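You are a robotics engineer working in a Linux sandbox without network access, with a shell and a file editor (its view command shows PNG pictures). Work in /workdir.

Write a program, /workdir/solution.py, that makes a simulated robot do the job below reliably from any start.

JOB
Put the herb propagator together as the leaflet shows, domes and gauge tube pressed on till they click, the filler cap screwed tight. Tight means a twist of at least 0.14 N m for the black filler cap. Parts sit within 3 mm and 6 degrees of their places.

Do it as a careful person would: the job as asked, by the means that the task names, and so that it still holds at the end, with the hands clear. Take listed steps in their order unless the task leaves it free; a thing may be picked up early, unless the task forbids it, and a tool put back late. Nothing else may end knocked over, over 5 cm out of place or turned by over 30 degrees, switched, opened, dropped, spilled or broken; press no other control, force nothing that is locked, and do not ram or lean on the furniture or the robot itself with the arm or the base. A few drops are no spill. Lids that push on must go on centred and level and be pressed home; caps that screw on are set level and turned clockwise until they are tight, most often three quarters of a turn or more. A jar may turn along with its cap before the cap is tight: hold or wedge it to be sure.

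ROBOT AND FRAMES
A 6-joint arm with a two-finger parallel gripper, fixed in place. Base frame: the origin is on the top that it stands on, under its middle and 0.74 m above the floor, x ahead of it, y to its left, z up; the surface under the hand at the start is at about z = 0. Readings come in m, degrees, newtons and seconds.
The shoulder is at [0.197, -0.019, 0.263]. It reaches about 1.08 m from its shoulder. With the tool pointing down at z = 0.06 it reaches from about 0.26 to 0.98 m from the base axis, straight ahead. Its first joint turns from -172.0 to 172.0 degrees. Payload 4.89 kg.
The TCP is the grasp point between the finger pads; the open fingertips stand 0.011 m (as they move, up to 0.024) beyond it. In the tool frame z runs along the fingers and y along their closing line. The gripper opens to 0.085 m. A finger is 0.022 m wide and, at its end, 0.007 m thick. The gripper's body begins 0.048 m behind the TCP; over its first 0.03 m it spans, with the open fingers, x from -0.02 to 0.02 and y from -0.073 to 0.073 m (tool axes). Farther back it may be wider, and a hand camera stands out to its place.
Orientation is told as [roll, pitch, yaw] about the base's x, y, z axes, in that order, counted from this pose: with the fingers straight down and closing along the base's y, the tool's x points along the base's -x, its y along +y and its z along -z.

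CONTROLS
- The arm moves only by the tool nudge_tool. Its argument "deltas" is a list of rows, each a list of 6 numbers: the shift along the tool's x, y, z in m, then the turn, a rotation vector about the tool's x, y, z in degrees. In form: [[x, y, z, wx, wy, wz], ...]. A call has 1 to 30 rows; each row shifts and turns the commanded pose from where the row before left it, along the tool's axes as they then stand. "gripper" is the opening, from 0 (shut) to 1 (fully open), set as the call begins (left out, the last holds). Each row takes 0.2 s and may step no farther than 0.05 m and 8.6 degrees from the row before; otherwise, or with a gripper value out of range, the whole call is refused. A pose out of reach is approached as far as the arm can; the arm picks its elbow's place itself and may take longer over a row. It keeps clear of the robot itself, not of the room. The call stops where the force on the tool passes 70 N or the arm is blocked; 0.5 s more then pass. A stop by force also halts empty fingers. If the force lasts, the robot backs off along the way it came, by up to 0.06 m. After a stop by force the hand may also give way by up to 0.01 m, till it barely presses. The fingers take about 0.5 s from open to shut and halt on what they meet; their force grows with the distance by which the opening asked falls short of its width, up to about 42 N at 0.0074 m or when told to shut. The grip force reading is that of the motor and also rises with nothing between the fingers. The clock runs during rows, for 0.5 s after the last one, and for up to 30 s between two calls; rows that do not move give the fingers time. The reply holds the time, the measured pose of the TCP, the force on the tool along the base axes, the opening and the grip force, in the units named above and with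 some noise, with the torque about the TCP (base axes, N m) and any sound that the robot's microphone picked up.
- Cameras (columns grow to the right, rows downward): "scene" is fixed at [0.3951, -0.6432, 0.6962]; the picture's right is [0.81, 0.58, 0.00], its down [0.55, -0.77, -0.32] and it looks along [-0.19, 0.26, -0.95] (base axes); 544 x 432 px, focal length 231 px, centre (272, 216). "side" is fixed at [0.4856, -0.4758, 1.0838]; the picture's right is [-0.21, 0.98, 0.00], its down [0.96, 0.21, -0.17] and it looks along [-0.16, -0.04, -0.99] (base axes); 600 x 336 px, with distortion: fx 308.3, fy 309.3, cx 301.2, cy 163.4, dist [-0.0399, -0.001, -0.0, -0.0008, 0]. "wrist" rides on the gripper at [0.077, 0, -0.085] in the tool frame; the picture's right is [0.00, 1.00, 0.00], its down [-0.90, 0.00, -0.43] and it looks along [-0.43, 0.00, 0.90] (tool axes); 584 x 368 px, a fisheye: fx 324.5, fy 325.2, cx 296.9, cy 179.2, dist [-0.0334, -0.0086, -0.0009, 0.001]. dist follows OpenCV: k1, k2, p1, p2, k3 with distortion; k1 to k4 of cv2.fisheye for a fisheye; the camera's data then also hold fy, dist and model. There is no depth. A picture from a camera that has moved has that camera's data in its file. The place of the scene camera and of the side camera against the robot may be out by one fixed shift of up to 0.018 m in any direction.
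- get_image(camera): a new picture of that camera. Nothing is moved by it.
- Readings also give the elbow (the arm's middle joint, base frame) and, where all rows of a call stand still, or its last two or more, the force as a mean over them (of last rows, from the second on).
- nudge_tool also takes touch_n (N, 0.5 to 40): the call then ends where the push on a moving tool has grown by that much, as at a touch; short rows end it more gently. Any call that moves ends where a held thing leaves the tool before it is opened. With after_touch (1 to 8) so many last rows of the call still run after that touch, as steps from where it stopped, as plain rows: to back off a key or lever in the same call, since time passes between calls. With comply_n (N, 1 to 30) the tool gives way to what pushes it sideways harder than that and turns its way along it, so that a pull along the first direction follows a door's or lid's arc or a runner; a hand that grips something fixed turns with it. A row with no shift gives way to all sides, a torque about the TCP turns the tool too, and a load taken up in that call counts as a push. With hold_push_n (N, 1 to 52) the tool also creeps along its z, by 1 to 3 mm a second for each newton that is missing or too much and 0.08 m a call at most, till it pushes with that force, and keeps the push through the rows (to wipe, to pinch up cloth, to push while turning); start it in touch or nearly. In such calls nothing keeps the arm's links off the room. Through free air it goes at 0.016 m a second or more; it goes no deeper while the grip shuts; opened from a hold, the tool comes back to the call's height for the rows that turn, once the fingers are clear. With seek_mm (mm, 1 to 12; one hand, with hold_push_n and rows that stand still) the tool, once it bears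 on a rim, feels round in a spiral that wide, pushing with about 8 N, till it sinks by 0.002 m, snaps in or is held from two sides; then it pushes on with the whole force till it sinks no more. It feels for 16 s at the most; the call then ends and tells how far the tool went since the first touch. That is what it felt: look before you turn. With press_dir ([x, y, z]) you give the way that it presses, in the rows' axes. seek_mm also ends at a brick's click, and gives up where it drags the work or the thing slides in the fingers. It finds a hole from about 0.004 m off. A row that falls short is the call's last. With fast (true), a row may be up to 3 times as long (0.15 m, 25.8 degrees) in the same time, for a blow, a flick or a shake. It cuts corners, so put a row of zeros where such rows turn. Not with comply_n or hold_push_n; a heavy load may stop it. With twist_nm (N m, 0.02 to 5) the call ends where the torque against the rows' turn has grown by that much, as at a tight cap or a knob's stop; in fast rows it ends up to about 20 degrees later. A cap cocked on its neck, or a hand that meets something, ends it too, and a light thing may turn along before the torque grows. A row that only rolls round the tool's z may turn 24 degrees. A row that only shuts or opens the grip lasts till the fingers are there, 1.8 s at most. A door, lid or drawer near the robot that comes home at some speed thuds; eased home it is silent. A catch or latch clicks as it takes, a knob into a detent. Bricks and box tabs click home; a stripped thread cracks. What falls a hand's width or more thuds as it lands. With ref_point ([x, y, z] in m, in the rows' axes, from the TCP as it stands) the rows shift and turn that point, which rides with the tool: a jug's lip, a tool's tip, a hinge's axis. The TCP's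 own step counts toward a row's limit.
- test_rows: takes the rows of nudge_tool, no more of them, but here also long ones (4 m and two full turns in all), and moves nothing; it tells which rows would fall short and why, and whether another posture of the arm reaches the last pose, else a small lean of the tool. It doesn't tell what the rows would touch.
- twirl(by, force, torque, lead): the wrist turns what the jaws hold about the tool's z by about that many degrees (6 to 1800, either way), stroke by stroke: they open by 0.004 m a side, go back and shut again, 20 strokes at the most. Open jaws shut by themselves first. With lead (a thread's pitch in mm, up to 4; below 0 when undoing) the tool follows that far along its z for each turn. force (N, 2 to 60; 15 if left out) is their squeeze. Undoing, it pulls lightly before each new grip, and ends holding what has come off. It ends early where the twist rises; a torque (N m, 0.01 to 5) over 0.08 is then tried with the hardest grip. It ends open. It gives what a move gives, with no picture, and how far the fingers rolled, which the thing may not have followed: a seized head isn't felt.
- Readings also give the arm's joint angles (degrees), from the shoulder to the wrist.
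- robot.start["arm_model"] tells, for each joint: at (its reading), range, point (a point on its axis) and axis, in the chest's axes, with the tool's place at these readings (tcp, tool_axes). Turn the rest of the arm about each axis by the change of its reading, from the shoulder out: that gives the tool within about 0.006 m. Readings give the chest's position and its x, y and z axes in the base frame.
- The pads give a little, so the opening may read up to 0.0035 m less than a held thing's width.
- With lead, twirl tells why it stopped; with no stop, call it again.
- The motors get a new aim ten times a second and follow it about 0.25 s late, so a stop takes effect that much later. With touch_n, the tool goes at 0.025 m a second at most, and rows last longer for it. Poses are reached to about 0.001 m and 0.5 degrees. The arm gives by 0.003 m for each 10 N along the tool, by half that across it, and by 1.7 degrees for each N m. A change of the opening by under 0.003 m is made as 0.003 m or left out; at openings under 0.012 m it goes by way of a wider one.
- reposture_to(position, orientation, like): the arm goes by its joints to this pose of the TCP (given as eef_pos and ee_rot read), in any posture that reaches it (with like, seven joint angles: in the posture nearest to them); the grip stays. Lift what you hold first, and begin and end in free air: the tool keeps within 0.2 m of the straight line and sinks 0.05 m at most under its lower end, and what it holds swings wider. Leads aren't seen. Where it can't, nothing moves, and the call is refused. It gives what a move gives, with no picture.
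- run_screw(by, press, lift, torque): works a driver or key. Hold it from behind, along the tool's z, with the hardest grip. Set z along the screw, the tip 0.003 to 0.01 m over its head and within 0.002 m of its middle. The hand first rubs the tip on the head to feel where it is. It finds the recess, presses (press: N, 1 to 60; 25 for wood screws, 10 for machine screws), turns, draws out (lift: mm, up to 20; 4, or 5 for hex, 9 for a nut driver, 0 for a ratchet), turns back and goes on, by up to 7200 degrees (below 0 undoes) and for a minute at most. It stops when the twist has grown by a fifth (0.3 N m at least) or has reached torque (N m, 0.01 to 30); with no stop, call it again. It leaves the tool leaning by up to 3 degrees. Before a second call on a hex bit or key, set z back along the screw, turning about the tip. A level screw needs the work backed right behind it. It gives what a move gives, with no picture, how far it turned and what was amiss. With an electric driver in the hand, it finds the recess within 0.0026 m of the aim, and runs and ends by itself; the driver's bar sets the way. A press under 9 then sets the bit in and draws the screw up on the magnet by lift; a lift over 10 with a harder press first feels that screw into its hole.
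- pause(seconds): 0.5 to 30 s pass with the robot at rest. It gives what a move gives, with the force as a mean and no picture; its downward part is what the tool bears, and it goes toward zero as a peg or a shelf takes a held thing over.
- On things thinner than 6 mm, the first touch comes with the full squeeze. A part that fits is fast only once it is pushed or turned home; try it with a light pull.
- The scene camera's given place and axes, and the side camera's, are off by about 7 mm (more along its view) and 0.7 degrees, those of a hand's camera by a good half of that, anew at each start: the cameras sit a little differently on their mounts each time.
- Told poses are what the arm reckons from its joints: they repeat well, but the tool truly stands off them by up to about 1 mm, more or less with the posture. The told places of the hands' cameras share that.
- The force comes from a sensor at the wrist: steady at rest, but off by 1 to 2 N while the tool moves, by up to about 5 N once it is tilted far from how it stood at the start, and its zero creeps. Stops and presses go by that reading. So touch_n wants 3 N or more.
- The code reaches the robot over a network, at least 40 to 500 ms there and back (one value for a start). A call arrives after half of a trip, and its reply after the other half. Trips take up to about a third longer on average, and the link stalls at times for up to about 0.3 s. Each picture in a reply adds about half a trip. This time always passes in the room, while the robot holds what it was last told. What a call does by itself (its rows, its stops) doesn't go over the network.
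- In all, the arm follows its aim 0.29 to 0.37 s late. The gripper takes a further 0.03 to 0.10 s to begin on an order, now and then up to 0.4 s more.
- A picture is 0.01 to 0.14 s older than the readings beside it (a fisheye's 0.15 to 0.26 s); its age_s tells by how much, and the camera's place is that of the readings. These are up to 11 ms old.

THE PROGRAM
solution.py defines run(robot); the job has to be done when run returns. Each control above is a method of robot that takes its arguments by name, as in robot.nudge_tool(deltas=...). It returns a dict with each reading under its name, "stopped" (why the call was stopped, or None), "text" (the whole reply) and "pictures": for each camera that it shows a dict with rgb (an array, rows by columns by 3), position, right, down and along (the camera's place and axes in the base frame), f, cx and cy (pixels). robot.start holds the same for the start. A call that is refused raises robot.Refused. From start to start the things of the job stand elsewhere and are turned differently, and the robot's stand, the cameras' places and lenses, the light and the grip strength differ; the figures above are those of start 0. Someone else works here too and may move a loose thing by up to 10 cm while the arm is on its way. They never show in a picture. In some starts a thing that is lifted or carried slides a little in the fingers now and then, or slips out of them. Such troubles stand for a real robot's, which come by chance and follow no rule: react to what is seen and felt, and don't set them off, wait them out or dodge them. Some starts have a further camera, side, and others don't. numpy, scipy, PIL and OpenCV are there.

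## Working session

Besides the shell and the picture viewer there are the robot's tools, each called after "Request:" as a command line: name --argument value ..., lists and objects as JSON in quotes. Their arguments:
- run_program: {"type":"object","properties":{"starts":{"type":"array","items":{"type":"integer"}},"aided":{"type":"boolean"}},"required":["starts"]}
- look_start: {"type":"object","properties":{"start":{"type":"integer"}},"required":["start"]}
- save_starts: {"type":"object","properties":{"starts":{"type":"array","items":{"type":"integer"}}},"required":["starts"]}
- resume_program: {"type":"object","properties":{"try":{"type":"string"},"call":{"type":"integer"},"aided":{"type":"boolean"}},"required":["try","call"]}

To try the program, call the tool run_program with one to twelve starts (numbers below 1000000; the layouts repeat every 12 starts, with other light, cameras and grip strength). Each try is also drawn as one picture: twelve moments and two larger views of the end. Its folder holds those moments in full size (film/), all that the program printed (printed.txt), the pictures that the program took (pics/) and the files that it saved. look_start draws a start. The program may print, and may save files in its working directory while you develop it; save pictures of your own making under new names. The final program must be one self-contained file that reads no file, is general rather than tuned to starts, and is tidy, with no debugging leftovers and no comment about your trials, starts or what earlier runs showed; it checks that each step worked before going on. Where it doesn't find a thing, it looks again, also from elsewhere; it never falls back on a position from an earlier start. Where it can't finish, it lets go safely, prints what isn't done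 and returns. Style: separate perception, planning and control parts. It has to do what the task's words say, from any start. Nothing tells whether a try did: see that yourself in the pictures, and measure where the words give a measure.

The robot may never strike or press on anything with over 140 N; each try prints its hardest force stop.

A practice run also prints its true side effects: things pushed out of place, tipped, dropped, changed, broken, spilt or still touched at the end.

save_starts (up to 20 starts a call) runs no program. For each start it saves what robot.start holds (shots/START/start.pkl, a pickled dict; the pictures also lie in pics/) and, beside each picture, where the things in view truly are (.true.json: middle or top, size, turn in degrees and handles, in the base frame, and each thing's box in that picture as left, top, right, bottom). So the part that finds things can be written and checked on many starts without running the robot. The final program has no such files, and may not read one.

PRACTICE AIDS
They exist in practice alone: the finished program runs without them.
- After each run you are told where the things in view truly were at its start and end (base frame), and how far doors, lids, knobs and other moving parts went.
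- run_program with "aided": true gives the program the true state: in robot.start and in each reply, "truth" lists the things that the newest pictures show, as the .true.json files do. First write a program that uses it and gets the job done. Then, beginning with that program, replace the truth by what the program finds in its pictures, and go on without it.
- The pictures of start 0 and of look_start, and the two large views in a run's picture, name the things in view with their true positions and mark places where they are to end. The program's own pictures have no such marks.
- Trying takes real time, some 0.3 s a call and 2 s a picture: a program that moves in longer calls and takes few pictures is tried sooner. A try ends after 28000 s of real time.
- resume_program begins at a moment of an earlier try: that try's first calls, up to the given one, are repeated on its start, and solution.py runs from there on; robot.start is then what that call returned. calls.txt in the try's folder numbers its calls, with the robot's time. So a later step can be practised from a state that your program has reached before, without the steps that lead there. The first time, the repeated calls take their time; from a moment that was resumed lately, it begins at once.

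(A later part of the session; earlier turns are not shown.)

View /workdir/dev/m_scene.png

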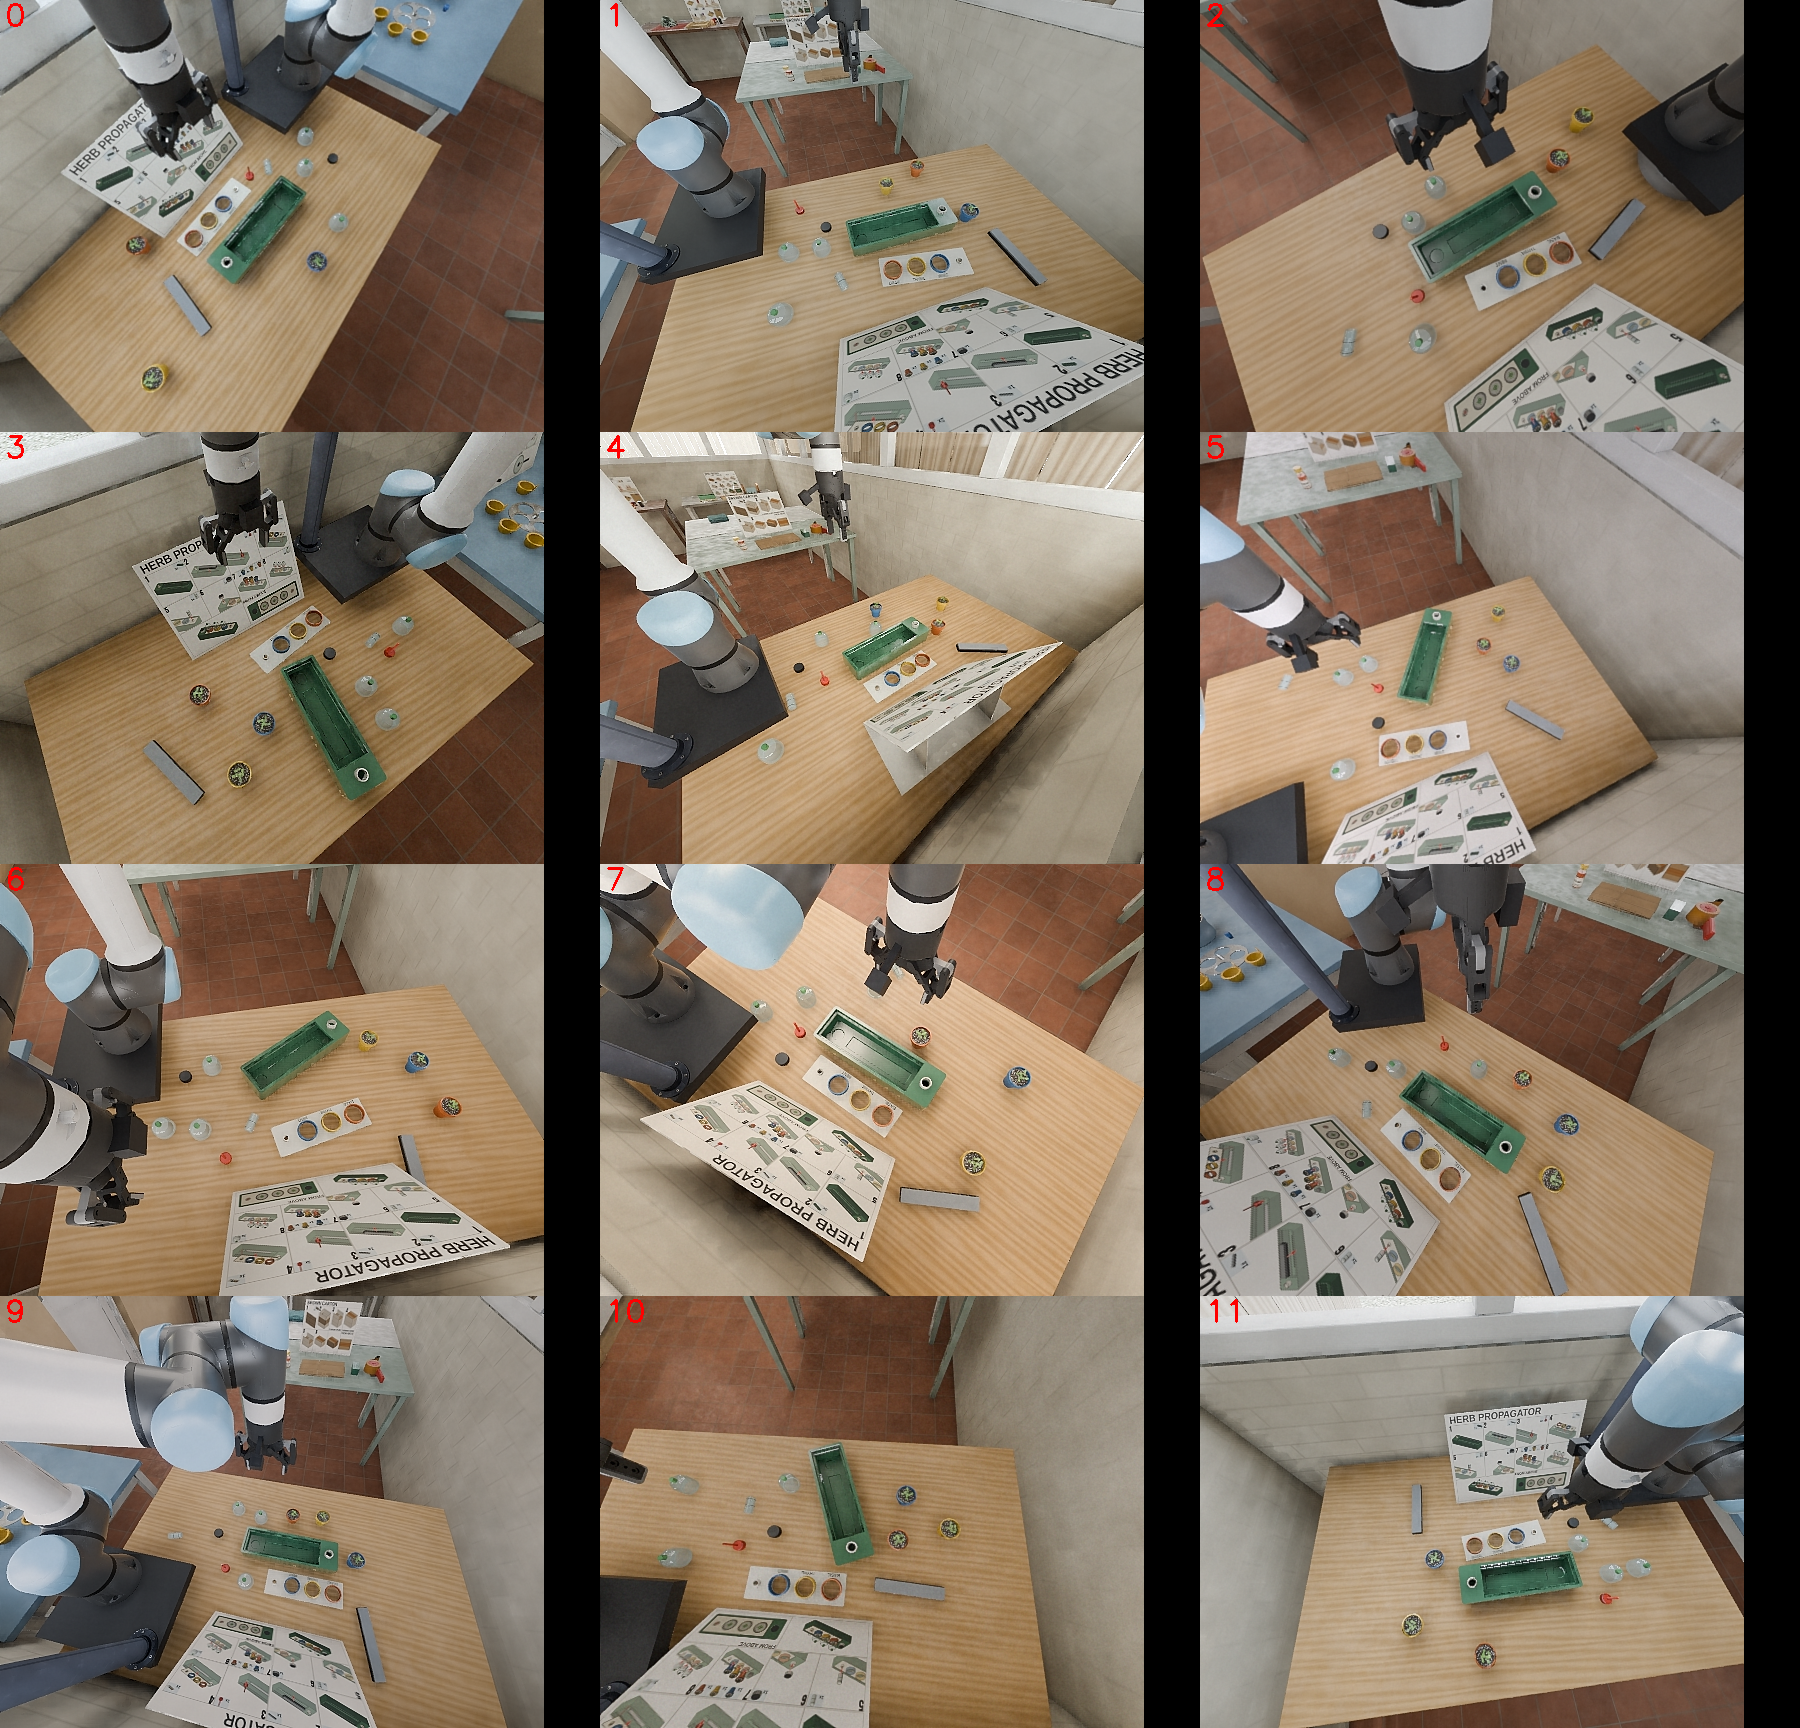

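View /workdir/dev/m_wrist.png

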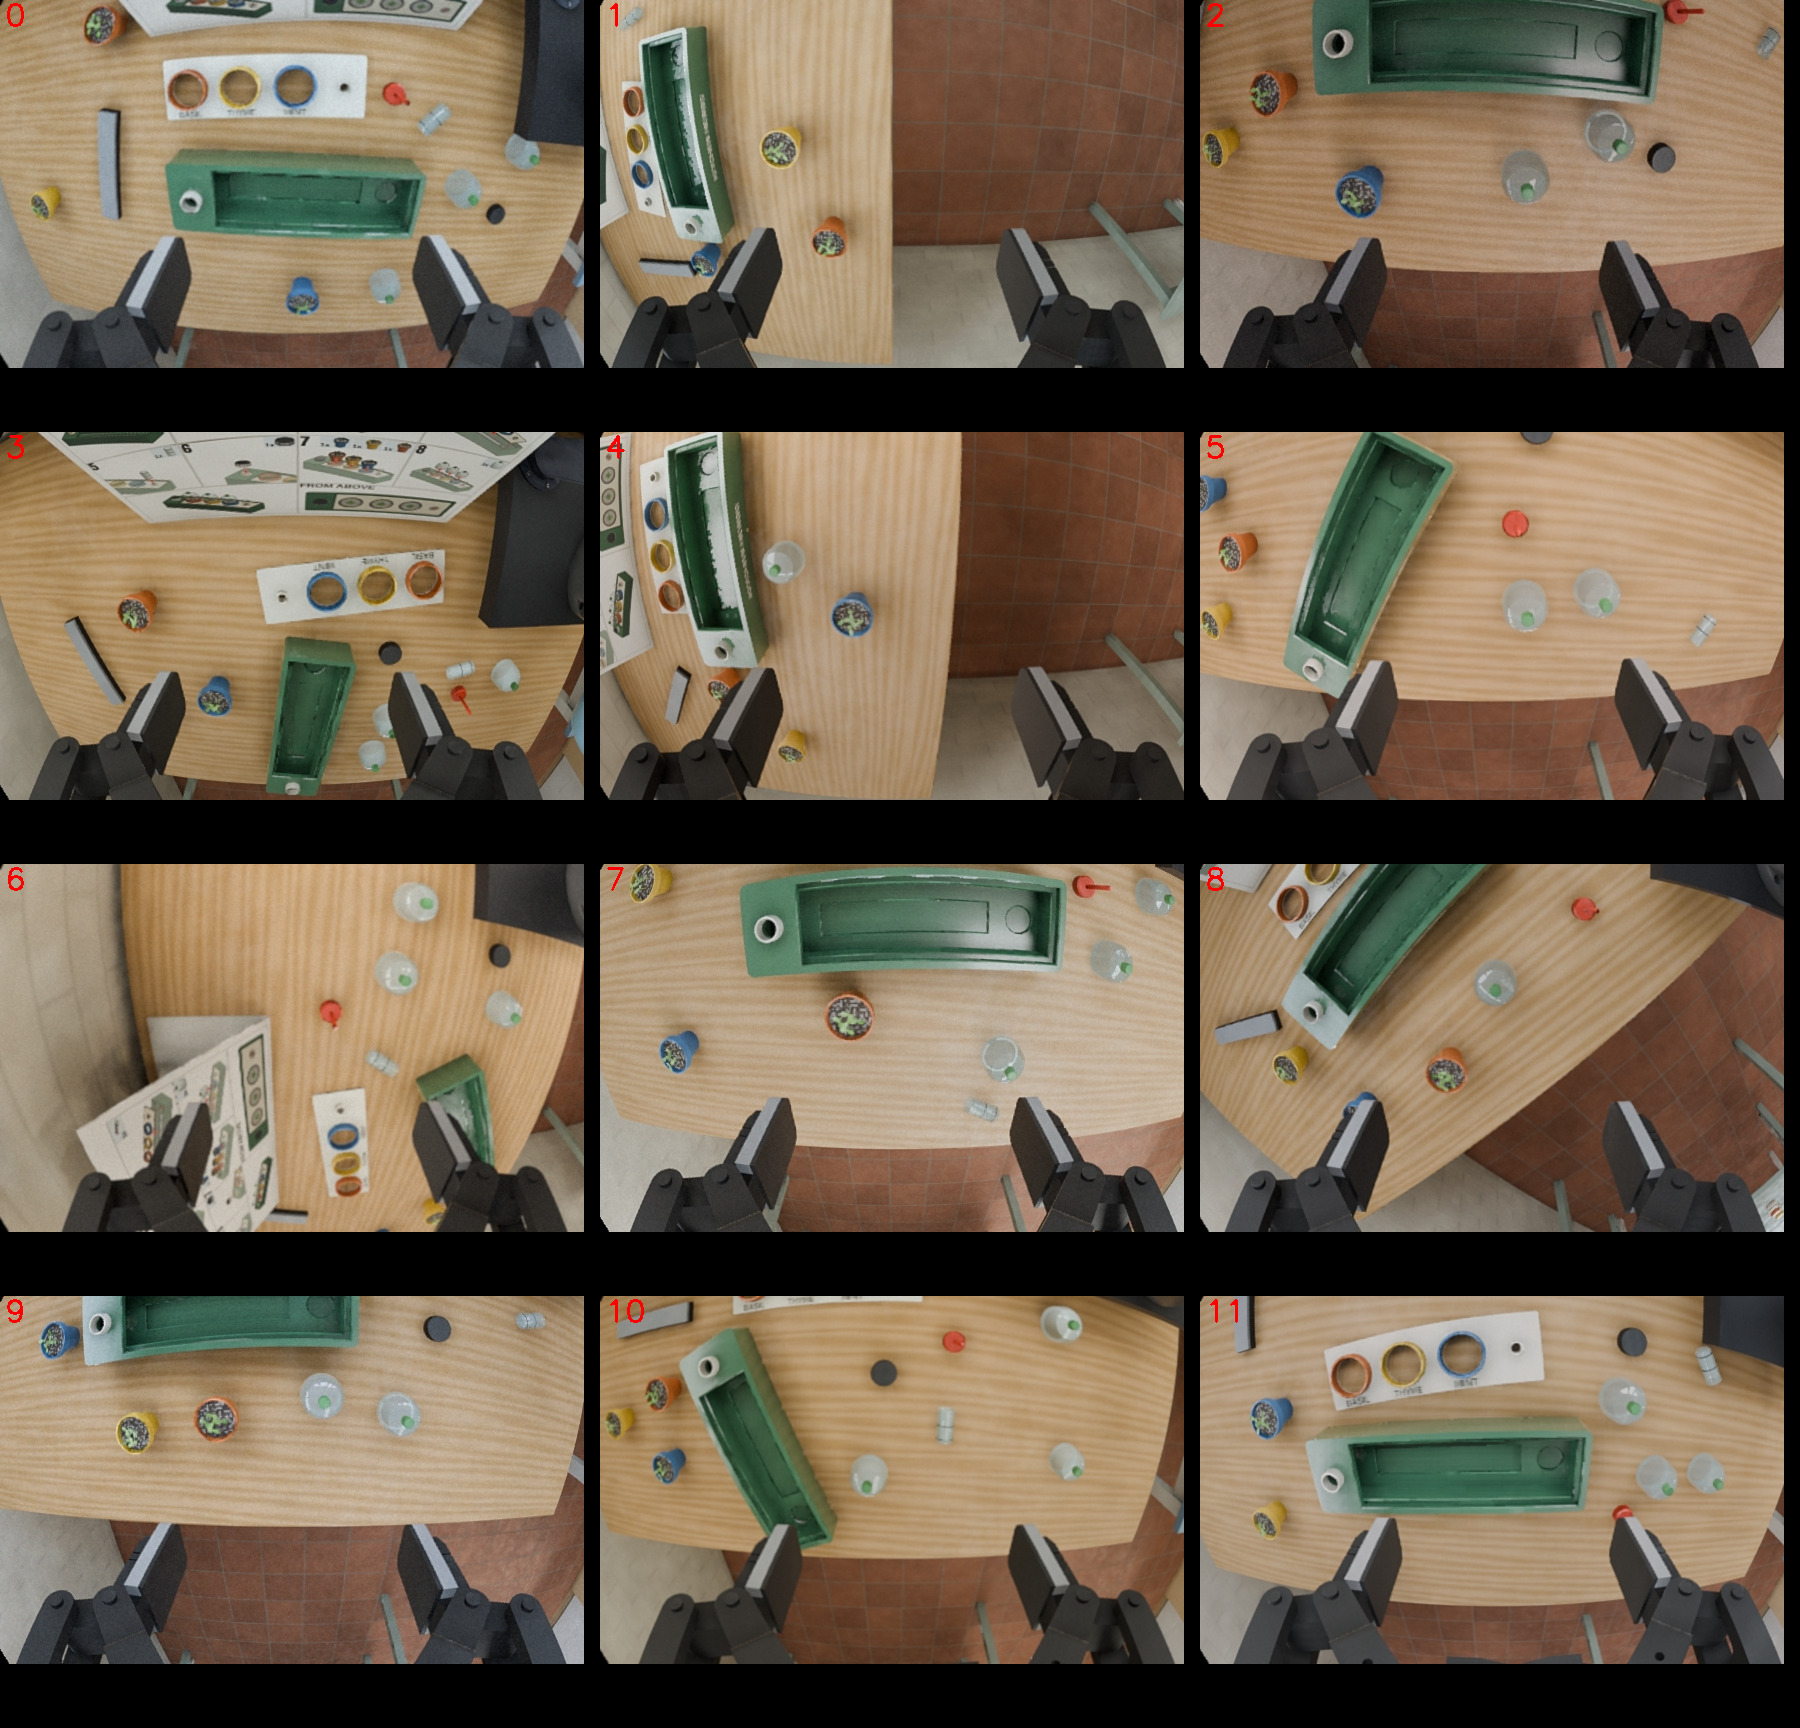

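```bash
cd /workdir; cat > dev/tab.py <<'E'
import json,glob
for s in range(12):
    T={}
    for f in glob.glob(f'shots/{s}/pics/*.true.json'):
        for t in json.load(open(f))['things']:
            T[(t['name'],tuple(t['centre']))]=t
    print('start',s)
    for k in sorted(T):
        t=T[k]; c=t['centre']
        import math
        print('  %-26s %s %s yaw %s tilt %s z %s r=%.2f'%(t['name'],c,t['size'],t['yaw'],t['tilt'],t['foot_top_z'],math.hypot(c[0]-0.06,c[1])), {a:b for a,b in t.items() if a not in('name','centre','size','yaw','tilt','foot_top_z','box')} or '')
E
python3 dev/tab.py
```

```text
start 0
  black filler cap           [0.32, -0.159, 0.008] [0.036, 0.036, 0.016] yaw 34.0 tilt 0 z [0.0, 0.016] r=0.30 
  blue mint pot              [0.462, -0.504, 0.033] [0.056, 0.056, 0.066] yaw -136.0 tilt 0 z [0.0, 0.066] r=0.64 
  clear dome                 [0.195, -0.145, 0.031] [0.056, 0.056, 0.062] yaw 65.0 tilt 0 z [0.0, 0.062] r=0.20 
  clear dome                 [0.262, -0.253, 0.031] [0.056, 0.056, 0.062] yaw -21.0 tilt 0 z [0.0, 0.062] r=0.32 
  clear dome                 [0.455, -0.356, 0.031] [0.056, 0.056, 0.062] yaw -132.0 tilt 0 z [0.0, 0.062] r=0.53 
  clear gauge tube           [0.156, -0.321, 0.013] [0.025, 0.025, 0.05] yaw 154.0 tilt 90 z [0.0, 0.025] r=0.34 
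  cream pot deck             [0.117, -0.559, 0.01] [0.274, 0.085, 0.019] yaw 90.0 tilt 0 z [0.0, 0.019] r=0.56 
  felt wick bar              [0.228, -0.814, 0.009] [0.19, 0.034, 0.018] yaw 167.0 tilt 0 z [0.0, 0.019] r=0.83 
  green herb trough          [0.265, -0.516, 0.035] [0.35, 0.105, 0.07] yaw 87.0 tilt 0 z [0.0, 0.07] r=0.56 
  herb propagator leaflet    [-0.065, -0.505, 0.133] [0.42, 0.193, 0.265] yaw 92.0 tilt 0 z [0.0, 0.265] r=0.52 
  orange basil pot           [0.008, -0.771, 0.033] [0.056, 0.056, 0.066] yaw 15.0 tilt 0 z [0.0, 0.066] r=0.77 
  red float                  [0.124, -0.383, 0.034] [0.03, 0.03, 0.068] yaw 24.0 tilt 0 z [0.0, 0.068] r=0.39 
  yellow thyme pot           [0.285, -0.979, 0.033] [0.056, 0.056, 0.066] yaw 28.0 tilt 0 z [0.0, 0.066] r=1.00 
start 1
  black filler cap           [0.328, -0.137, 0.008] [0.036, 0.036, 0.016] yaw -74.0 tilt 0 z [0.0, 0.016] r=0.30 
  blue mint pot              [0.808, -0.243, 0.033] [0.056, 0.056, 0.066] yaw -23.0 tilt 0 z [0.0, 0.066] r=0.79 
  clear dome                 [0.176, -0.371, 0.031] [0.056, 0.056, 0.062] yaw 80.0 tilt 0 z [0.0, 0.062] r=0.39 
  clear dome                 [0.204, -0.202, 0.031] [0.056, 0.056, 0.062] yaw -34.0 tilt 0 z [0.0, 0.062] r=0.25 
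  clear dome                 [0.303, -0.215, 0.031] [0.056, 0.056, 0.062] yaw 91.0 tilt 0 z [0.0, 0.062] r=0.32 
  clear gauge tube           [0.342, -0.333, 0.013] [0.025, 0.025, 0.05] yaw -75.0 tilt 90 z [0.0, 0.025] r=0.44 
  cream pot deck             [0.594, -0.361, 0.01] [0.274, 0.085, 0.019] yaw -9.0 tilt 0 z [0.0, 0.019] r=0.64 
  felt wick bar              [0.874, -0.411, 0.009] [0.19, 0.034, 0.018] yaw -84.0 tilt 0 z [0.0, 0.019] r=0.91 
  green herb trough          [0.569, -0.219, 0.035] [0.35, 0.105, 0.07] yaw 179.0 tilt 0 z [0.0, 0.07] r=0.55 
  orange basil pot           [0.736, 0.019, 0.033] [0.056, 0.056, 0.066] yaw 166.0 tilt 0 z [0.0, 0.066] r=0.68 
  red float                  [0.247, -0.036, 0.034] [0.03, 0.03, 0.068] yaw 143.0 tilt 0 z [0.0, 0.068] r=0.19 
  yellow thyme pot           [0.583, -0.036, 0.033] [0.056, 0.056, 0.066] yaw 55.0 tilt 0 z [0.0, 0.066] r=0.52 
start 2
  black filler cap           [0.277, 0.777, 0.008] [0.036, 0.036, 0.016] yaw -114.0 tilt 0 z [0.0, 0.016] r=0.81 
  blue mint pot              [0.314, 0.408, 0.033] [0.056, 0.056, 0.066] yaw 93.0 tilt 0 z [0.0, 0.066] r=0.48 
  clear dome                 [0.012, 0.804, 0.031] [0.056, 0.056, 0.062] yaw 168.0 tilt 0 z [0.0, 0.062] r=0.81 
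  clear dome                 [0.248, 0.696, 0.031] [0.056, 0.056, 0.062] yaw 177.0 tilt 0 z [0.0, 0.062] r=0.72 
  clear dome                 [0.3, 0.601, 0.031] [0.056, 0.056, 0.062] yaw 100.0 tilt 0 z [0.0, 0.062] r=0.65 
  clear gauge tube           [0.092, 0.945, 0.013] [0.025, 0.025, 0.05] yaw -1.0 tilt 90 z [0.0, 0.025] r=0.95 
  cream pot deck             [0.006, 0.531, 0.01] [0.274, 0.085, 0.019] yaw 80.0 tilt 0 z [0.0, 0.019] r=0.53 
  felt wick bar              [-0.041, 0.275, 0.009] [0.19, 0.034, 0.018] yaw 102.0 tilt 0 z [0.0, 0.019] r=0.29 
  green herb trough          [0.145, 0.555, 0.035] [0.35, 0.105, 0.07] yaw 88.0 tilt 0 z [0.0, 0.07] r=0.56 
  orange basil pot           [0.183, 0.298, 0.033] [0.056, 0.056, 0.066] yaw 104.0 tilt 0 z [0.0, 0.066] r=0.32 
  red float                  [0.093, 0.773, 0.034] [0.03, 0.03, 0.068] yaw 158.0 tilt 0 z [0.0, 0.068] r=0.77 
  yellow thyme pot           [0.247, 0.161, 0.033] [0.056, 0.056, 0.066] yaw -100.0 tilt 0 z [0.0, 0.066] r=0.25 
start 3
  black filler cap           [0.244, -0.323, 0.008] [0.036, 0.036, 0.016] yaw 35.0 tilt 0 z [0.0, 0.016] r=0.37 
  blue mint pot              [0.311, -0.604, 0.033] [0.056, 0.056, 0.066] yaw 123.0 tilt 0 z [0.0, 0.066] r=0.65 
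  clear dome                 [0.3, -0.073, 0.031] [0.056, 0.056, 0.062] yaw 144.0 tilt 0 z [0.0, 0.062] r=0.25 
  clear dome                 [0.382, -0.306, 0.031] [0.056, 0.056, 0.062] yaw 120.0 tilt 0 z [0.0, 0.062] r=0.44 
  clear dome                 [0.482, -0.321, 0.031] [0.056, 0.056, 0.062] yaw -126.0 tilt 0 z [0.0, 0.062] r=0.53 
  clear gauge tube           [0.283, -0.183, 0.013] [0.025, 0.025, 0.05] yaw -6.0 tilt 90 z [0.0, 0.025] r=0.29 
  cream pot deck             [0.133, -0.387, 0.01] [0.274, 0.085, 0.019] yaw -83.0 tilt 0 z [0.0, 0.019] r=0.39 
  felt wick bar              [0.276, -0.853, 0.009] [0.19, 0.034, 0.018] yaw -163.0 tilt 0 z [0.0, 0.019] r=0.88 
  green herb trough          [0.395, -0.462, 0.035] [0.35, 0.105, 0.07] yaw 172.0 tilt 0 z [0.0, 0.07] r=0.57 
  herb propagator leaflet    [-0.064, -0.47, 0.133] [0.42, 0.193, 0.265] yaw 90.0 tilt 0 z [0.0, 0.265] r=0.49 
  orange basil pot           [0.154, -0.707, 0.033] [0.056, 0.056, 0.066] yaw -4.0 tilt 0 z [0.0, 0.066] r=0.71 
  red float                  [0.342, -0.167, 0.034] [0.03, 0.03, 0.068] yaw -95.0 tilt 0 z [0.0, 0.068] r=0.33 
  yellow thyme pot           [0.376, -0.715, 0.033] [0.056, 0.056, 0.066] yaw -101.0 tilt 0 z [0.0, 0.066] r=0.78 
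start 4
  black filler cap           [0.229, -0.025, 0.008] [0.036, 0.036, 0.016] yaw 28.0 tilt 0 z [0.0, 0.016] r=0.17 
  blue mint pot              [0.642, 0.07, 0.033] [0.056, 0.056, 0.066] yaw -4.0 tilt 0 z [0.0, 0.066] r=0.59 
  clear dome                 [0.075, -0.251, 0.031] [0.056, 0.056, 0.062] yaw 74.0 tilt 0 z [0.0, 0.062] r=0.25 
  clear dome                 [0.355, 0.049, 0.031] [0.056, 0.056, 0.062] yaw -123.0 tilt 0 z [0.0, 0.062] r=0.30 
  clear dome                 [0.571, -0.026, 0.031] [0.056, 0.056, 0.062] yaw -86.0 tilt 0 z [0.0, 0.062] r=0.51 
  clear gauge tube           [0.162, -0.142, 0.013] [0.025, 0.025, 0.05] yaw 97.0 tilt 90 z [0.0, 0.025] r=0.17 
  cream pot deck             [0.521, -0.258, 0.01] [0.274, 0.085, 0.019] yaw 179.0 tilt 0 z [0.0, 0.019] r=0.53 
  felt wick bar              [0.86, -0.349, 0.009] [0.19, 0.034, 0.018] yaw 143.0 tilt 0 z [0.0, 0.019] r=0.87 
  green herb trough          [0.551, -0.137, 0.035] [0.35, 0.105, 0.07] yaw -179.0 tilt 0 z [0.0, 0.07] r=0.51 
  orange basil pot           [0.787, -0.177, 0.033] [0.056, 0.056, 0.066] yaw 57.0 tilt 0 z [0.0, 0.066] r=0.75 
  red float                  [0.282, -0.131, 0.034] [0.03, 0.03, 0.068] yaw -116.0 tilt 0 z [0.0, 0.068] r=0.26 
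  yellow thyme pot           [0.934, -0.074, 0.033] [0.056, 0.056, 0.066] yaw -123.0 tilt 0 z [0.0, 0.066] r=0.88 
start 5
  black filler cap           [0.237, -0.404, 0.008] [0.036, 0.036, 0.016] yaw -18.0 tilt 0 z [0.0, 0.016] r=0.44 
  blue mint pot              [0.247, -0.879, 0.033] [0.056, 0.056, 0.066] yaw -38.0 tilt 0 z [0.0, 0.066] r=0.90 
  clear dome                 [0.146, -0.289, 0.031] [0.056, 0.056, 0.062] yaw -43.0 tilt 0 z [0.0, 0.062] r=0.30 
  clear dome                 [0.429, -0.326, 0.031] [0.056, 0.056, 0.062] yaw 107.0 tilt 0 z [0.0, 0.062] r=0.49 
  clear dome                 [0.446, -0.415, 0.031] [0.056, 0.056, 0.062] yaw -172.0 tilt 0 z [0.0, 0.062] r=0.57 
  clear gauge tube           [0.49, -0.135, 0.013] [0.025, 0.025, 0.05] yaw 23.0 tilt 90 z [0.0, 0.025] r=0.45 
  cream pot deck             [0.127, -0.522, 0.01] [0.274, 0.085, 0.019] yaw -103.0 tilt 0 z [0.0, 0.019] r=0.53 
  felt wick bar              [0.058, -0.869, 0.009] [0.19, 0.034, 0.018] yaw 38.0 tilt 0 z [0.0, 0.019] r=0.87 
  green herb trough          [0.4, -0.625, 0.035] [0.35, 0.105, 0.07] yaw 148.0 tilt 0 z [0.0, 0.07] r=0.71 
  orange basil pot           [0.347, -0.818, 0.033] [0.056, 0.056, 0.066] yaw -28.0 tilt 0 z [0.0, 0.066] r=0.87 
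  red float                  [0.348, -0.427, 0.034] [0.03, 0.03, 0.068] yaw -82.0 tilt 0 z [0.0, 0.068] r=0.52 
  yellow thyme pot           [0.459, -0.928, 0.033] [0.056, 0.056, 0.066] yaw 46.0 tilt 0 z [0.0, 0.066] r=1.01 
start 6
  black filler cap           [0.201, -0.122, 0.008] [0.036, 0.036, 0.016] yaw -73.0 tilt 0 z [0.0, 0.016] r=0.19 
  blue mint pot              [0.897, -0.207, 0.033] [0.056, 0.056, 0.066] yaw 112.0 tilt 0 z [0.0, 0.066] r=0.86 
  clear dome                 [0.142, -0.276, 0.031] [0.056, 0.056, 0.062] yaw -44.0 tilt 0 z [0.0, 0.062] r=0.29 
  clear dome                 [0.24, -0.297, 0.031] [0.056, 0.056, 0.062] yaw -153.0 tilt 0 z [0.0, 0.062] r=0.35 
  clear dome                 [0.284, -0.104, 0.031] [0.056, 0.056, 0.062] yaw 15.0 tilt 0 z [0.0, 0.062] r=0.25 
  clear gauge tube           [0.38, -0.301, 0.013] [0.025, 0.025, 0.05] yaw 74.0 tilt 90 z [0.0, 0.025] r=0.44 
  cream pot deck             [0.572, -0.34, 0.01] [0.274, 0.085, 0.019] yaw -170.0 tilt 0 z [0.0, 0.019] r=0.61 
  felt wick bar              [0.778, -0.499, 0.009] [0.19, 0.034, 0.018] yaw 82.0 tilt 0 z [0.0, 0.019] r=0.87 
  green herb trough          [0.548, -0.108, 0.035] [0.35, 0.105, 0.07] yaw -152.0 tilt 0 z [0.0, 0.07] r=0.50 
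  herb propagator leaflet    [0.52, -0.564, 0.133] [0.42, 0.193, 0.265] yaw -180.0 tilt 0 z [0.0, 0.265] r=0.73 
  orange basil pot           [0.921, -0.357, 0.033] [0.056, 0.056, 0.066] yaw 12.0 tilt 0 z [0.0, 0.066] r=0.93 
  red float                  [0.3, -0.383, 0.034] [0.03, 0.03, 0.068] yaw -127.0 tilt 0 z [0.0, 0.068] r=0.45 
  yellow thyme pot           [0.778, -0.105, 0.033] [0.056, 0.056, 0.066] yaw 14.0 tilt 0 z [0.0, 0.066] r=0.73 
start 7
  black filler cap           [0.109, -0.306, 0.008] [0.036, 0.036, 0.016] yaw 169.0 tilt 0 z [0.0, 0.016] r=0.31 
  blue mint pot              [0.418, -0.852, 0.033] [0.056, 0.056, 0.066] yaw -3.0 tilt 0 z [0.0, 0.066] r=0.92 
  clear dome                 [0.185, -0.171, 0.031] [0.056, 0.056, 0.062] yaw 118.0 tilt 0 z [0.0, 0.062] r=0.21 
  clear dome                 [0.293, -0.247, 0.031] [0.056, 0.056, 0.062] yaw -136.0 tilt 0 z [0.0, 0.062] r=0.34 
  clear dome                 [0.437, -0.393, 0.031] [0.056, 0.056, 0.062] yaw -146.0 tilt 0 z [0.0, 0.062] r=0.54 
  clear gauge tube           [0.524, -0.408, 0.013] [0.025, 0.025, 0.05] yaw -104.0 tilt 90 z [0.0, 0.025] r=0.62 
  cream pot deck             [0.14, -0.52, 0.01] [0.274, 0.085, 0.019] yaw 90.0 tilt 0 z [0.0, 0.019] r=0.53 
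  felt wick bar              [0.053, -0.847, 0.009] [0.19, 0.034, 0.018] yaw -61.0 tilt 0 z [0.0, 0.019] r=0.85 
  green herb trough          [0.259, -0.523, 0.035] [0.35, 0.105, 0.07] yaw 91.0 tilt 0 z [0.0, 0.07] r=0.56 
  herb propagator leaflet    [-0.048, -0.51, 0.133] [0.42, 0.193, 0.265] yaw 96.0 tilt 0 z [0.0, 0.265] r=0.52 
  orange basil pot           [0.368, -0.585, 0.033] [0.056, 0.056, 0.066] yaw 84.0 tilt 0 z [0.0, 0.066] r=0.66 
  red float                  [0.2, -0.296, 0.034] [0.03, 0.03, 0.068] yaw -106.0 tilt 0 z [0.0, 0.068] r=0.33 
  yellow thyme pot           [0.168, -0.86, 0.033] [0.056, 0.056, 0.066] yaw 111.0 tilt 0 z [0.0, 0.066] r=0.87 
start 8
  black filler cap           [-0.047, -0.316, 0.008] [0.036, 0.036, 0.016] yaw 166.0 tilt 0 z [0.0, 0.016] r=0.33 
  blue mint pot              [0.499, -0.606, 0.033] [0.056, 0.056, 0.066] yaw 159.0 tilt 0 z [0.0, 0.066] r=0.75 
  clear dome                 [-0.142, -0.274, 0.031] [0.056, 0.056, 0.062] yaw -43.0 tilt 0 z [0.0, 0.062] r=0.34 
  clear dome                 [0.038, -0.346, 0.031] [0.056, 0.056, 0.062] yaw -152.0 tilt 0 z [0.0, 0.062] r=0.35 
  clear dome                 [0.296, -0.39, 0.031] [0.056, 0.056, 0.062] yaw -135.0 tilt 0 z [0.0, 0.062] r=0.46 
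  clear gauge tube           [-0.053, -0.461, 0.013] [0.025, 0.025, 0.05] yaw -92.0 tilt 90 z [0.0, 0.025] r=0.47 
  cream pot deck             [0.102, -0.605, 0.01] [0.274, 0.085, 0.019] yaw 129.0 tilt 0 z [0.0, 0.019] r=0.61 
  felt wick bar              [0.36, -0.844, 0.009] [0.19, 0.034, 0.018] yaw 98.0 tilt 0 z [0.0, 0.019] r=0.90 
  green herb trough          [0.215, -0.536, 0.035] [0.35, 0.105, 0.07] yaw 136.0 tilt 0 z [0.0, 0.07] r=0.56 
  orange basil pot           [0.415, -0.456, 0.033] [0.056, 0.056, 0.066] yaw -106.0 tilt 0 z [0.0, 0.066] r=0.58 
  red float                  [0.198, -0.279, 0.034] [0.03, 0.03, 0.068] yaw 39.0 tilt 0 z [0.0, 0.068] r=0.31 
  yellow thyme pot           [0.415, -0.723, 0.033] [0.056, 0.056, 0.066] yaw -28.0 tilt 0 z [0.0, 0.066] r=0.81 
start 9
  black filler cap           [0.303, -0.227, 0.008] [0.036, 0.036, 0.016] yaw 175.0 tilt 0 z [0.0, 0.016] r=0.33 
  blue mint pot              [0.288, -0.762, 0.033] [0.056, 0.056, 0.066] yaw -110.0 tilt 0 z [0.0, 0.066] r=0.80 
  clear dome                 [0.143, -0.386, 0.031] [0.056, 0.056, 0.062] yaw -14.0 tilt 0 z [0.0, 0.062] r=0.39 
  clear dome                 [0.403, -0.382, 0.031] [0.056, 0.056, 0.062] yaw -104.0 tilt 0 z [0.0, 0.062] r=0.51 
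  clear dome                 [0.424, -0.278, 0.031] [0.056, 0.056, 0.062] yaw 111.0 tilt 0 z [0.0, 0.062] r=0.46 
  clear gauge tube           [0.257, -0.06, 0.013] [0.025, 0.025, 0.05] yaw 94.0 tilt 90 z [0.0, 0.025] r=0.21 
  cream pot deck             [0.163, -0.594, 0.01] [0.274, 0.085, 0.019] yaw 91.0 tilt 0 z [0.0, 0.019] r=0.60 
  felt wick bar              [0.048, -0.813, 0.009] [0.19, 0.034, 0.018] yaw -167.0 tilt 0 z [0.0, 0.019] r=0.81 
  green herb trough          [0.285, -0.52, 0.035] [0.35, 0.105, 0.07] yaw 90.0 tilt 0 z [0.0, 0.07] r=0.57 
  orange basil pot           [0.425, -0.513, 0.033] [0.056, 0.056, 0.066] yaw 91.0 tilt 0 z [0.0, 0.066] r=0.63 
  red float                  [0.173, -0.3, 0.034] [0.03, 0.03, 0.068] yaw -130.0 tilt 0 z [0.0, 0.068] r=0.32 
  yellow thyme pot           [0.44, -0.632, 0.033] [0.056, 0.056, 0.066] yaw -140.0 tilt 0 z [0.0, 0.066] r=0.74 
start 10
  black filler cap           [0.288, -0.374, 0.008] [0.036, 0.036, 0.016] yaw -149.0 tilt 0 z [0.0, 0.016] r=0.44 
  blue mint pot              [0.41, -0.753, 0.033] [0.056, 0.056, 0.066] yaw -2.0 tilt 0 z [0.0, 0.066] r=0.83 
  clear dome                 [0.199, -0.123, 0.031] [0.056, 0.056, 0.062] yaw -135.0 tilt 0 z [0.0, 0.062] r=0.19 
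  clear dome                 [0.413, -0.083, 0.031] [0.056, 0.056, 0.062] yaw 77.0 tilt 0 z [0.0, 0.062] r=0.36 
  clear dome                 [0.437, -0.398, 0.031] [0.056, 0.056, 0.062] yaw -164.0 tilt 0 z [0.0, 0.062] r=0.55 
  clear gauge tube           [0.362, -0.288, 0.013] [0.025, 0.025, 0.05] yaw 179.0 tilt 90 z [0.0, 0.025] r=0.42 
  cream pot deck             [0.143, -0.46, 0.01] [0.274, 0.085, 0.019] yaw 89.0 tilt 0 z [0.0, 0.019] r=0.47 
  felt wick bar              [0.154, -0.771, 0.009] [0.19, 0.034, 0.018] yaw 86.0 tilt 0 z [0.0, 0.019] r=0.78 
  green herb trough          [0.385, -0.563, 0.035] [0.35, 0.105, 0.07] yaw 20.0 tilt 0 z [0.0, 0.07] r=0.65 
  herb propagator leaflet    [-0.025, -0.465, 0.133] [0.42, 0.193, 0.265] yaw 89.0 tilt 0 z [0.0, 0.265] r=0.47 
  orange basil pot           [0.282, -0.732, 0.033] [0.056, 0.056, 0.066] yaw 152.0 tilt 0 z [0.0, 0.066] r=0.76 
  red float                  [0.242, -0.28, 0.034] [0.03, 0.03, 0.068] yaw -169.0 tilt 0 z [0.0, 0.068] r=0.33 
  yellow thyme pot           [0.32, -0.873, 0.033] [0.056, 0.056, 0.066] yaw 3.0 tilt 0 z [0.0, 0.066] r=0.91 
start 11
  black filler cap           [0.165, -0.282, 0.008] [0.036, 0.036, 0.016] yaw 48.0 tilt 0 z [0.0, 0.016] r=0.30 
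  blue mint pot              [0.243, -0.76, 0.033] [0.056, 0.056, 0.066] yaw -128.0 tilt 0 z [0.0, 0.066] r=0.78 
  clear dome                 [0.239, -0.294, 0.031] [0.056, 0.056, 0.062] yaw -88.0 tilt 0 z [0.0, 0.062] r=0.34 
  clear dome                 [0.338, -0.133, 0.031] [0.056, 0.056, 0.062] yaw 143.0 tilt 0 z [0.0, 0.062] r=0.31 
  clear dome                 [0.344, -0.223, 0.031] [0.056, 0.056, 0.062] yaw -3.0 tilt 0 z [0.0, 0.062] r=0.36 
  clear gauge tube           [0.178, -0.161, 0.013] [0.025, 0.025, 0.05] yaw 62.0 tilt 90 z [0.0, 0.025] r=0.20 
  cream pot deck             [0.195, -0.532, 0.01] [0.274, 0.085, 0.019] yaw 97.0 tilt 0 z [0.0, 0.019] r=0.55 
  felt wick bar              [0.047, -0.821, 0.009] [0.19, 0.034, 0.018] yaw 180.0 tilt 0 z [0.0, 0.019] r=0.82 
  green herb trough          [0.324, -0.514, 0.035] [0.35, 0.105, 0.07] yaw 91.0 tilt 0 z [0.0, 0.07] r=0.58 
  herb propagator leaflet    [-0.06, -0.471, 0.133] [0.42, 0.193, 0.265] yaw 92.0 tilt 0 z [0.0, 0.265] r=0.49 
  orange basil pot           [0.507, -0.641, 0.033] [0.056, 0.056, 0.066] yaw 24.0 tilt 0 z [0.0, 0.066] r=0.78 
  red float                  [0.414, -0.26, 0.034] [0.03, 0.03, 0.068] yaw 14.0 tilt 0 z [0.0, 0.068] r=0.44 
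  yellow thyme pot           [0.417, -0.827, 0.033] [0.056, 0.056, 0.066] yaw -127.0 tilt 0 z [0.0, 0.066] r=0.90 
```

```bash
cd /workdir; cat > dev/base.py <<'E'
import numpy as np, cv2, pickle, json, math
from scipy.spatial.transform import Rotation as Rot
R0=np.diag([-1.,1.,-1.])
def rot_of(rpy): return Rot.from_euler('xyz',rpy,degrees=True).as_matrix()@R0
def rpy_of(R): return Rot.from_matrix(R@R0).as_euler('xyz',degrees=True)
class A:
    def __init__(s,robot):
        s.r=robot; s.take(robot.start); s.n=0
    def take(s,d):
        s.d=d; s.p=np.array(d['eef_pos'],float); s.R=rot_of(d['ee_rot']); return d
    def rows(s,p,R,step=0.045,astep=8.0):
        rv=Rot.from_matrix(s.R.T@R).as_rotvec(degrees=True)
        n=max(1,int(np.ceil(max(np.linalg.norm(p-s.p)/step,np.linalg.norm(rv)/astep))))
        out=[];Rc=s.R.copy();dR=Rot.from_rotvec(rv/n,degrees=True).as_matrix()
        for i in range(n):
            out.append([float(v) for v in list(Rc.T@((p-s.p)/n))+list(rv/n)]); Rc=Rc@dR
        return out
    def go(s,p,R=None,step=0.045,**k):
        p=np.array(p,float); R=s.R if R is None else R
        rows=s.rows(p,R,step)
        while rows:
            d=s.take(s.r.nudge_tool(deltas=rows[:30],**k)); rows=rows[30:]
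            if d['stopped']: print('stopped',d['stopped']); break
        return d
    def snap(s,name,cam='wrist'):
        d=s.r.get_image(camera=cam)
        pic=d['pictures'][cam]
        pickle.dump({'pic':pic,'d':{k:v for k,v in d.items() if k not in('pictures',)}},open(name+'.pkl','wb'))
        cv2.imwrite(name+'.png',pic['rgb'][:,:,::-1])
        return d
E
cat dev/base.py > solution.py; cat >> solution.py <<'E'
def run(robot):
    a=A(robot)
    print(list(robot.start.keys()))
    print([m for m in dir(robot) if not m.startswith('_')])
    d=a.go([0.25,-0.505,0.33],rot_of([0,0,-90]))
    print(d['text']); print(list(d.keys()), list(d.get('pictures',{}).keys()))
    d=a.go([0.25,-0.505,0.30],rot_of([0,0,-179]))
    print(d['text'])
    R=Rot.from_euler('y',30,degrees=True).as_matrix()@rot_of([0,0,-179])
    d=a.go([0.12,-0.505,0.17],R)
    print(d['text'])
    d=a.snap('leaf0'); print(d['text'])
    i=1
    for x,z in ((-0.01,0.20),(0.05,0.12)):
        for y in (-0.65,-0.555,-0.455,-0.36):
            d=a.go([x,y,z],R)
            a.snap('leaf%d'%i); i+=1
        a.go([0.08,-0.36,0.2],R)
E
```

```text
(no output)
```

Request:
look_start --start 11

```text
t: 0.0
eef_pos: [0.2361, -0.4444, 0.3016]
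ee_rot: [0.0, 0.0, 0.0]
contact_force: [0.0, 0.0, 0.0]
ft_torque: [0.0, 0.0, 0.0]
width: 0.0851
finger_force: 0.1
joint angles: [-84.7, -0.7, 0.0, 112.4, 111.6, 90.0, -84.7]
elbow: [0.0658, 0.006, 0.6881]
chest position: [0.0001, -0.0, 0.2627]
chest axes: [[1.0, 0.0, 0.0], [0.0, 1.0, 0.0], [0.0, 0.0, 1.0]]
pictures: runs/002_start11/pics/000_scene.png, runs/002_start11/pics/000_wrist.png, runs/002_start11/pics/000_side.png
```

Request:
run_program --starts '[0]'

```text
start 0: the program ran to its end; ended at 32 s after 22 calls; force stops 0; side effects: none; picture: runs/003_start0/film.png
truly, at the start (base frame, m): green herb trough middle [0.265, -0.516, 0.035], turned 87.0 degrees; felt wick bar middle [0.228, -0.814, 0.009], turned 167.0 degrees; red float middle [0.124, -0.383, 0.034], turned 24.0 degrees; cream pot deck middle [0.117, -0.559, 0.01], turned 90.0 degrees; orange basil pot middle [0.008, -0.771, 0.033], turned 15.0 degrees; yellow thyme pot middle [0.285, -0.979, 0.033], turned 28.0 degrees; blue mint pot middle [0.462, -0.504, 0.033], turned -136.0 degrees; clear dome middle [0.195, -0.145, 0.031], turned 65.0 degrees; clear dome middle [0.455, -0.356, 0.031], turned -132.0 degrees; clear dome middle [0.262, -0.253, 0.031], turned -21.0 degrees; clear gauge tube middle [0.156, -0.321, 0.013], turned 154.0 degrees; black filler cap middle [0.32, -0.159, 0.008], turned 34.0 degrees; herb propagator leaflet middle [-0.065, -0.505, 0.133], turned 92.0 degrees
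truly, at the end (base frame, m): green herb trough middle [0.265, -0.516, 0.035], turned 87.0 degrees; felt wick bar middle [0.228, -0.814, 0.009], turned 167.0 degrees; red float middle [0.124, -0.383, 0.034], turned 24.0 degrees; cream pot deck middle [0.117, -0.559, 0.01], turned 90.0 degrees; orange basil pot middle [0.008, -0.771, 0.033], turned 15.0 degrees; yellow thyme pot middle [0.285, -0.979, 0.033], turned 28.0 degrees; blue mint pot middle [0.462, -0.504, 0.033], turned -136.0 degrees; clear dome middle [0.195, -0.145, 0.031], turned 65.0 degrees; clear dome middle [0.455, -0.356, 0.031], turned -132.0 degrees; clear dome middle [0.262, -0.253, 0.031], turned -21.0 degrees; clear gauge tube middle [0.156, -0.321, 0.013], turned 154.0 degrees; black filler cap middle [0.32, -0.159, 0.008], turned 34.0 degrees; herb propagator leaflet middle [-0.065, -0.505, 0.133], turned 92.0 degrees
['stopped', 'text', 't', 'eef_pos', 'ee_rot', 'contact_force', 'ft_torque', 'width', 'finger_force', 'joint angles', 'elbow', 'chest position', 'chest axes', 'pictures', 'arm_model']
['Refused', 'start']
t: 3.2
eef_pos: [0.2497, -0.5045, 0.3297]
ee_rot: [0.1, 0.0, -89.9]
contact_force: [-0.3, 0.5, -0.3]
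ft_torque: [-0.07, -0.05, 0.0]
width: 0.0853
finger_force: 0.1
joint angles: [-83.9, 6.4, 0.0, 100.5, 106.8, 89.9, 6.1]
elbow: [0.072, -0.0461, 0.685]
joints allow a turn about the tool's z of: [160.0, -180.0]
chest position: [-0.0001, -0.0, 0.263]
chest axes: [[1.0, 0.0, 0.0], [0.0, 1.0, 0.0], [0.0, 0.0, 1.0]]
['stopped', 'text', 't', 'eef_pos', 'ee_rot', 'contact_force', 'ft_torque', 'width', 'finger_force', 'joint angles', 'elbow', "joints allow a turn about the tool's z of", 'chest position', 'chest axes', 'pictures'] []
t: 6.6
eef_pos: [0.2498, -0.5052, 0.2989]
ee_rot: [-0.1, -0.3, -178.9]
contact_force: [1.2, 0.1, -0.3]
ft_torque: [0.0, 0.17, 0.0]
width: 0.0853
finger_force: 0.0
joint angles: [-83.6, 7.9, 0.0, 103.4, 111.2, 90.3, 95.3]
elbow: [0.073, -0.0581, 0.6842]
joints allow a turn about the tool's z of: [80.0, -270.0]
chest position: [-0.0001, -0.0, 0.263]
chest axes: [[1.0, 0.0, 0.0], [0.0, 1.0, 0.0], [0.0, 0.0, 1.0]]
t: 8.5
eef_pos: [0.1205, -0.5051, 0.1703]
ee_rot: [-0.6, -29.5, -179.1]
contact_force: [-0.6, 2.3, 0.3]
ft_torque: [-0.31, -0.11, 0.17]
width: 0.0853
finger_force: 0.0
joint angles: [-84.9, 19.6, 0.0, 115.4, 132.0, 119.3, 95.1]
elbow: [0.0799, -0.1408, 0.663]
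joints allow a turn about the tool's z of: [80.0, -270.0]
chest position: [-0.0001, -0.0, 0.263]
chest axes: [[1.0, 0.0, 0.0], [0.0, 1.0, 0.0], [0.0, 0.0, 1.0]]
taken
```

View /workdir/runs/002_start11/pics/000_scene.png

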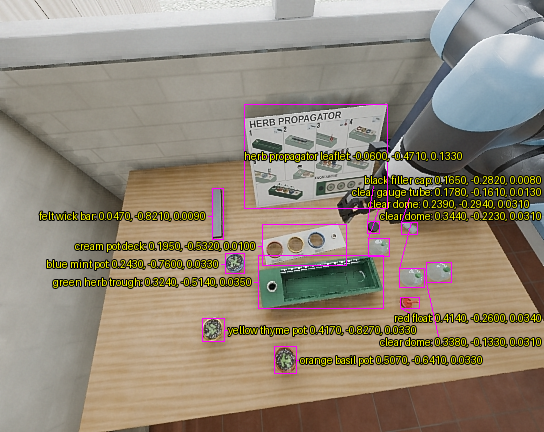

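```bash
cd /workdir; ls . runs/003_start0 runs/003_start0/*/ | head -80; cat runs/003_start0/calls.txt | cut -c1-200
```

```text
.:
dev
pics
runs
shots
solution.py
start0

runs/003_start0:
calls.txt
film
film.png
leaf0.pkl
leaf0.png
leaf1.pkl
leaf1.png
leaf2.pkl
leaf2.png
leaf3.pkl
leaf3.png
leaf4.pkl
leaf4.png
leaf5.pkl
leaf5.png
leaf6.pkl
leaf6.png
leaf7.pkl
leaf7.png
leaf8.pkl
leaf8.png
pics
printed.txt
solution.py

runs/003_start0/film/:
00_0s.png
01_7s.png
02_7s.png
03_12s.png
04_12s.png
05_17s.png
06_17s.png
07_24s.png
08_24s.png
09_30s.png
10_30s.png
11_32s.png

runs/003_start0/pics/:
000_scene.json
000_scene.png
000_side.json
000_side.png
000_wrist.json
000_wrist.png
005_wrist.json
005_wrist.png
008_wrist.json
008_wrist.png
010_wrist.json
010_wrist.png
013_wrist.json
013_wrist.png
015_wrist.json
015_wrist.png
019_wrist.json
019_wrist.png
021_wrist.json
021_wrist.png
023_wrist.json
023_wrist.png
026_wrist.json
026_wrist.png
1 3.2 s nudge_tool
2 6.6 s nudge_tool
3 8.5 s nudge_tool
4 8.9 s get_image
5 11.9 s nudge_tool
6 12.3 s get_image
7 14.9 s nudge_tool
8 15.3 s get_image
9 17.1 s nudge_tool
10 17.4 s get_image
11 19.2 s nudge_tool
12 19.7 s get_image
13 21.5 s nudge_tool
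14 23.9 s nudge_tool
15 24.3 s get_image
16 26.1 s nudge_tool
17 26.4 s get_image
18 28.2 s nudge_tool
19 28.6 s get_image
20 30.3 s nudge_tool
21 30.7 s get_image
22 32.2 s nudge_tool
```

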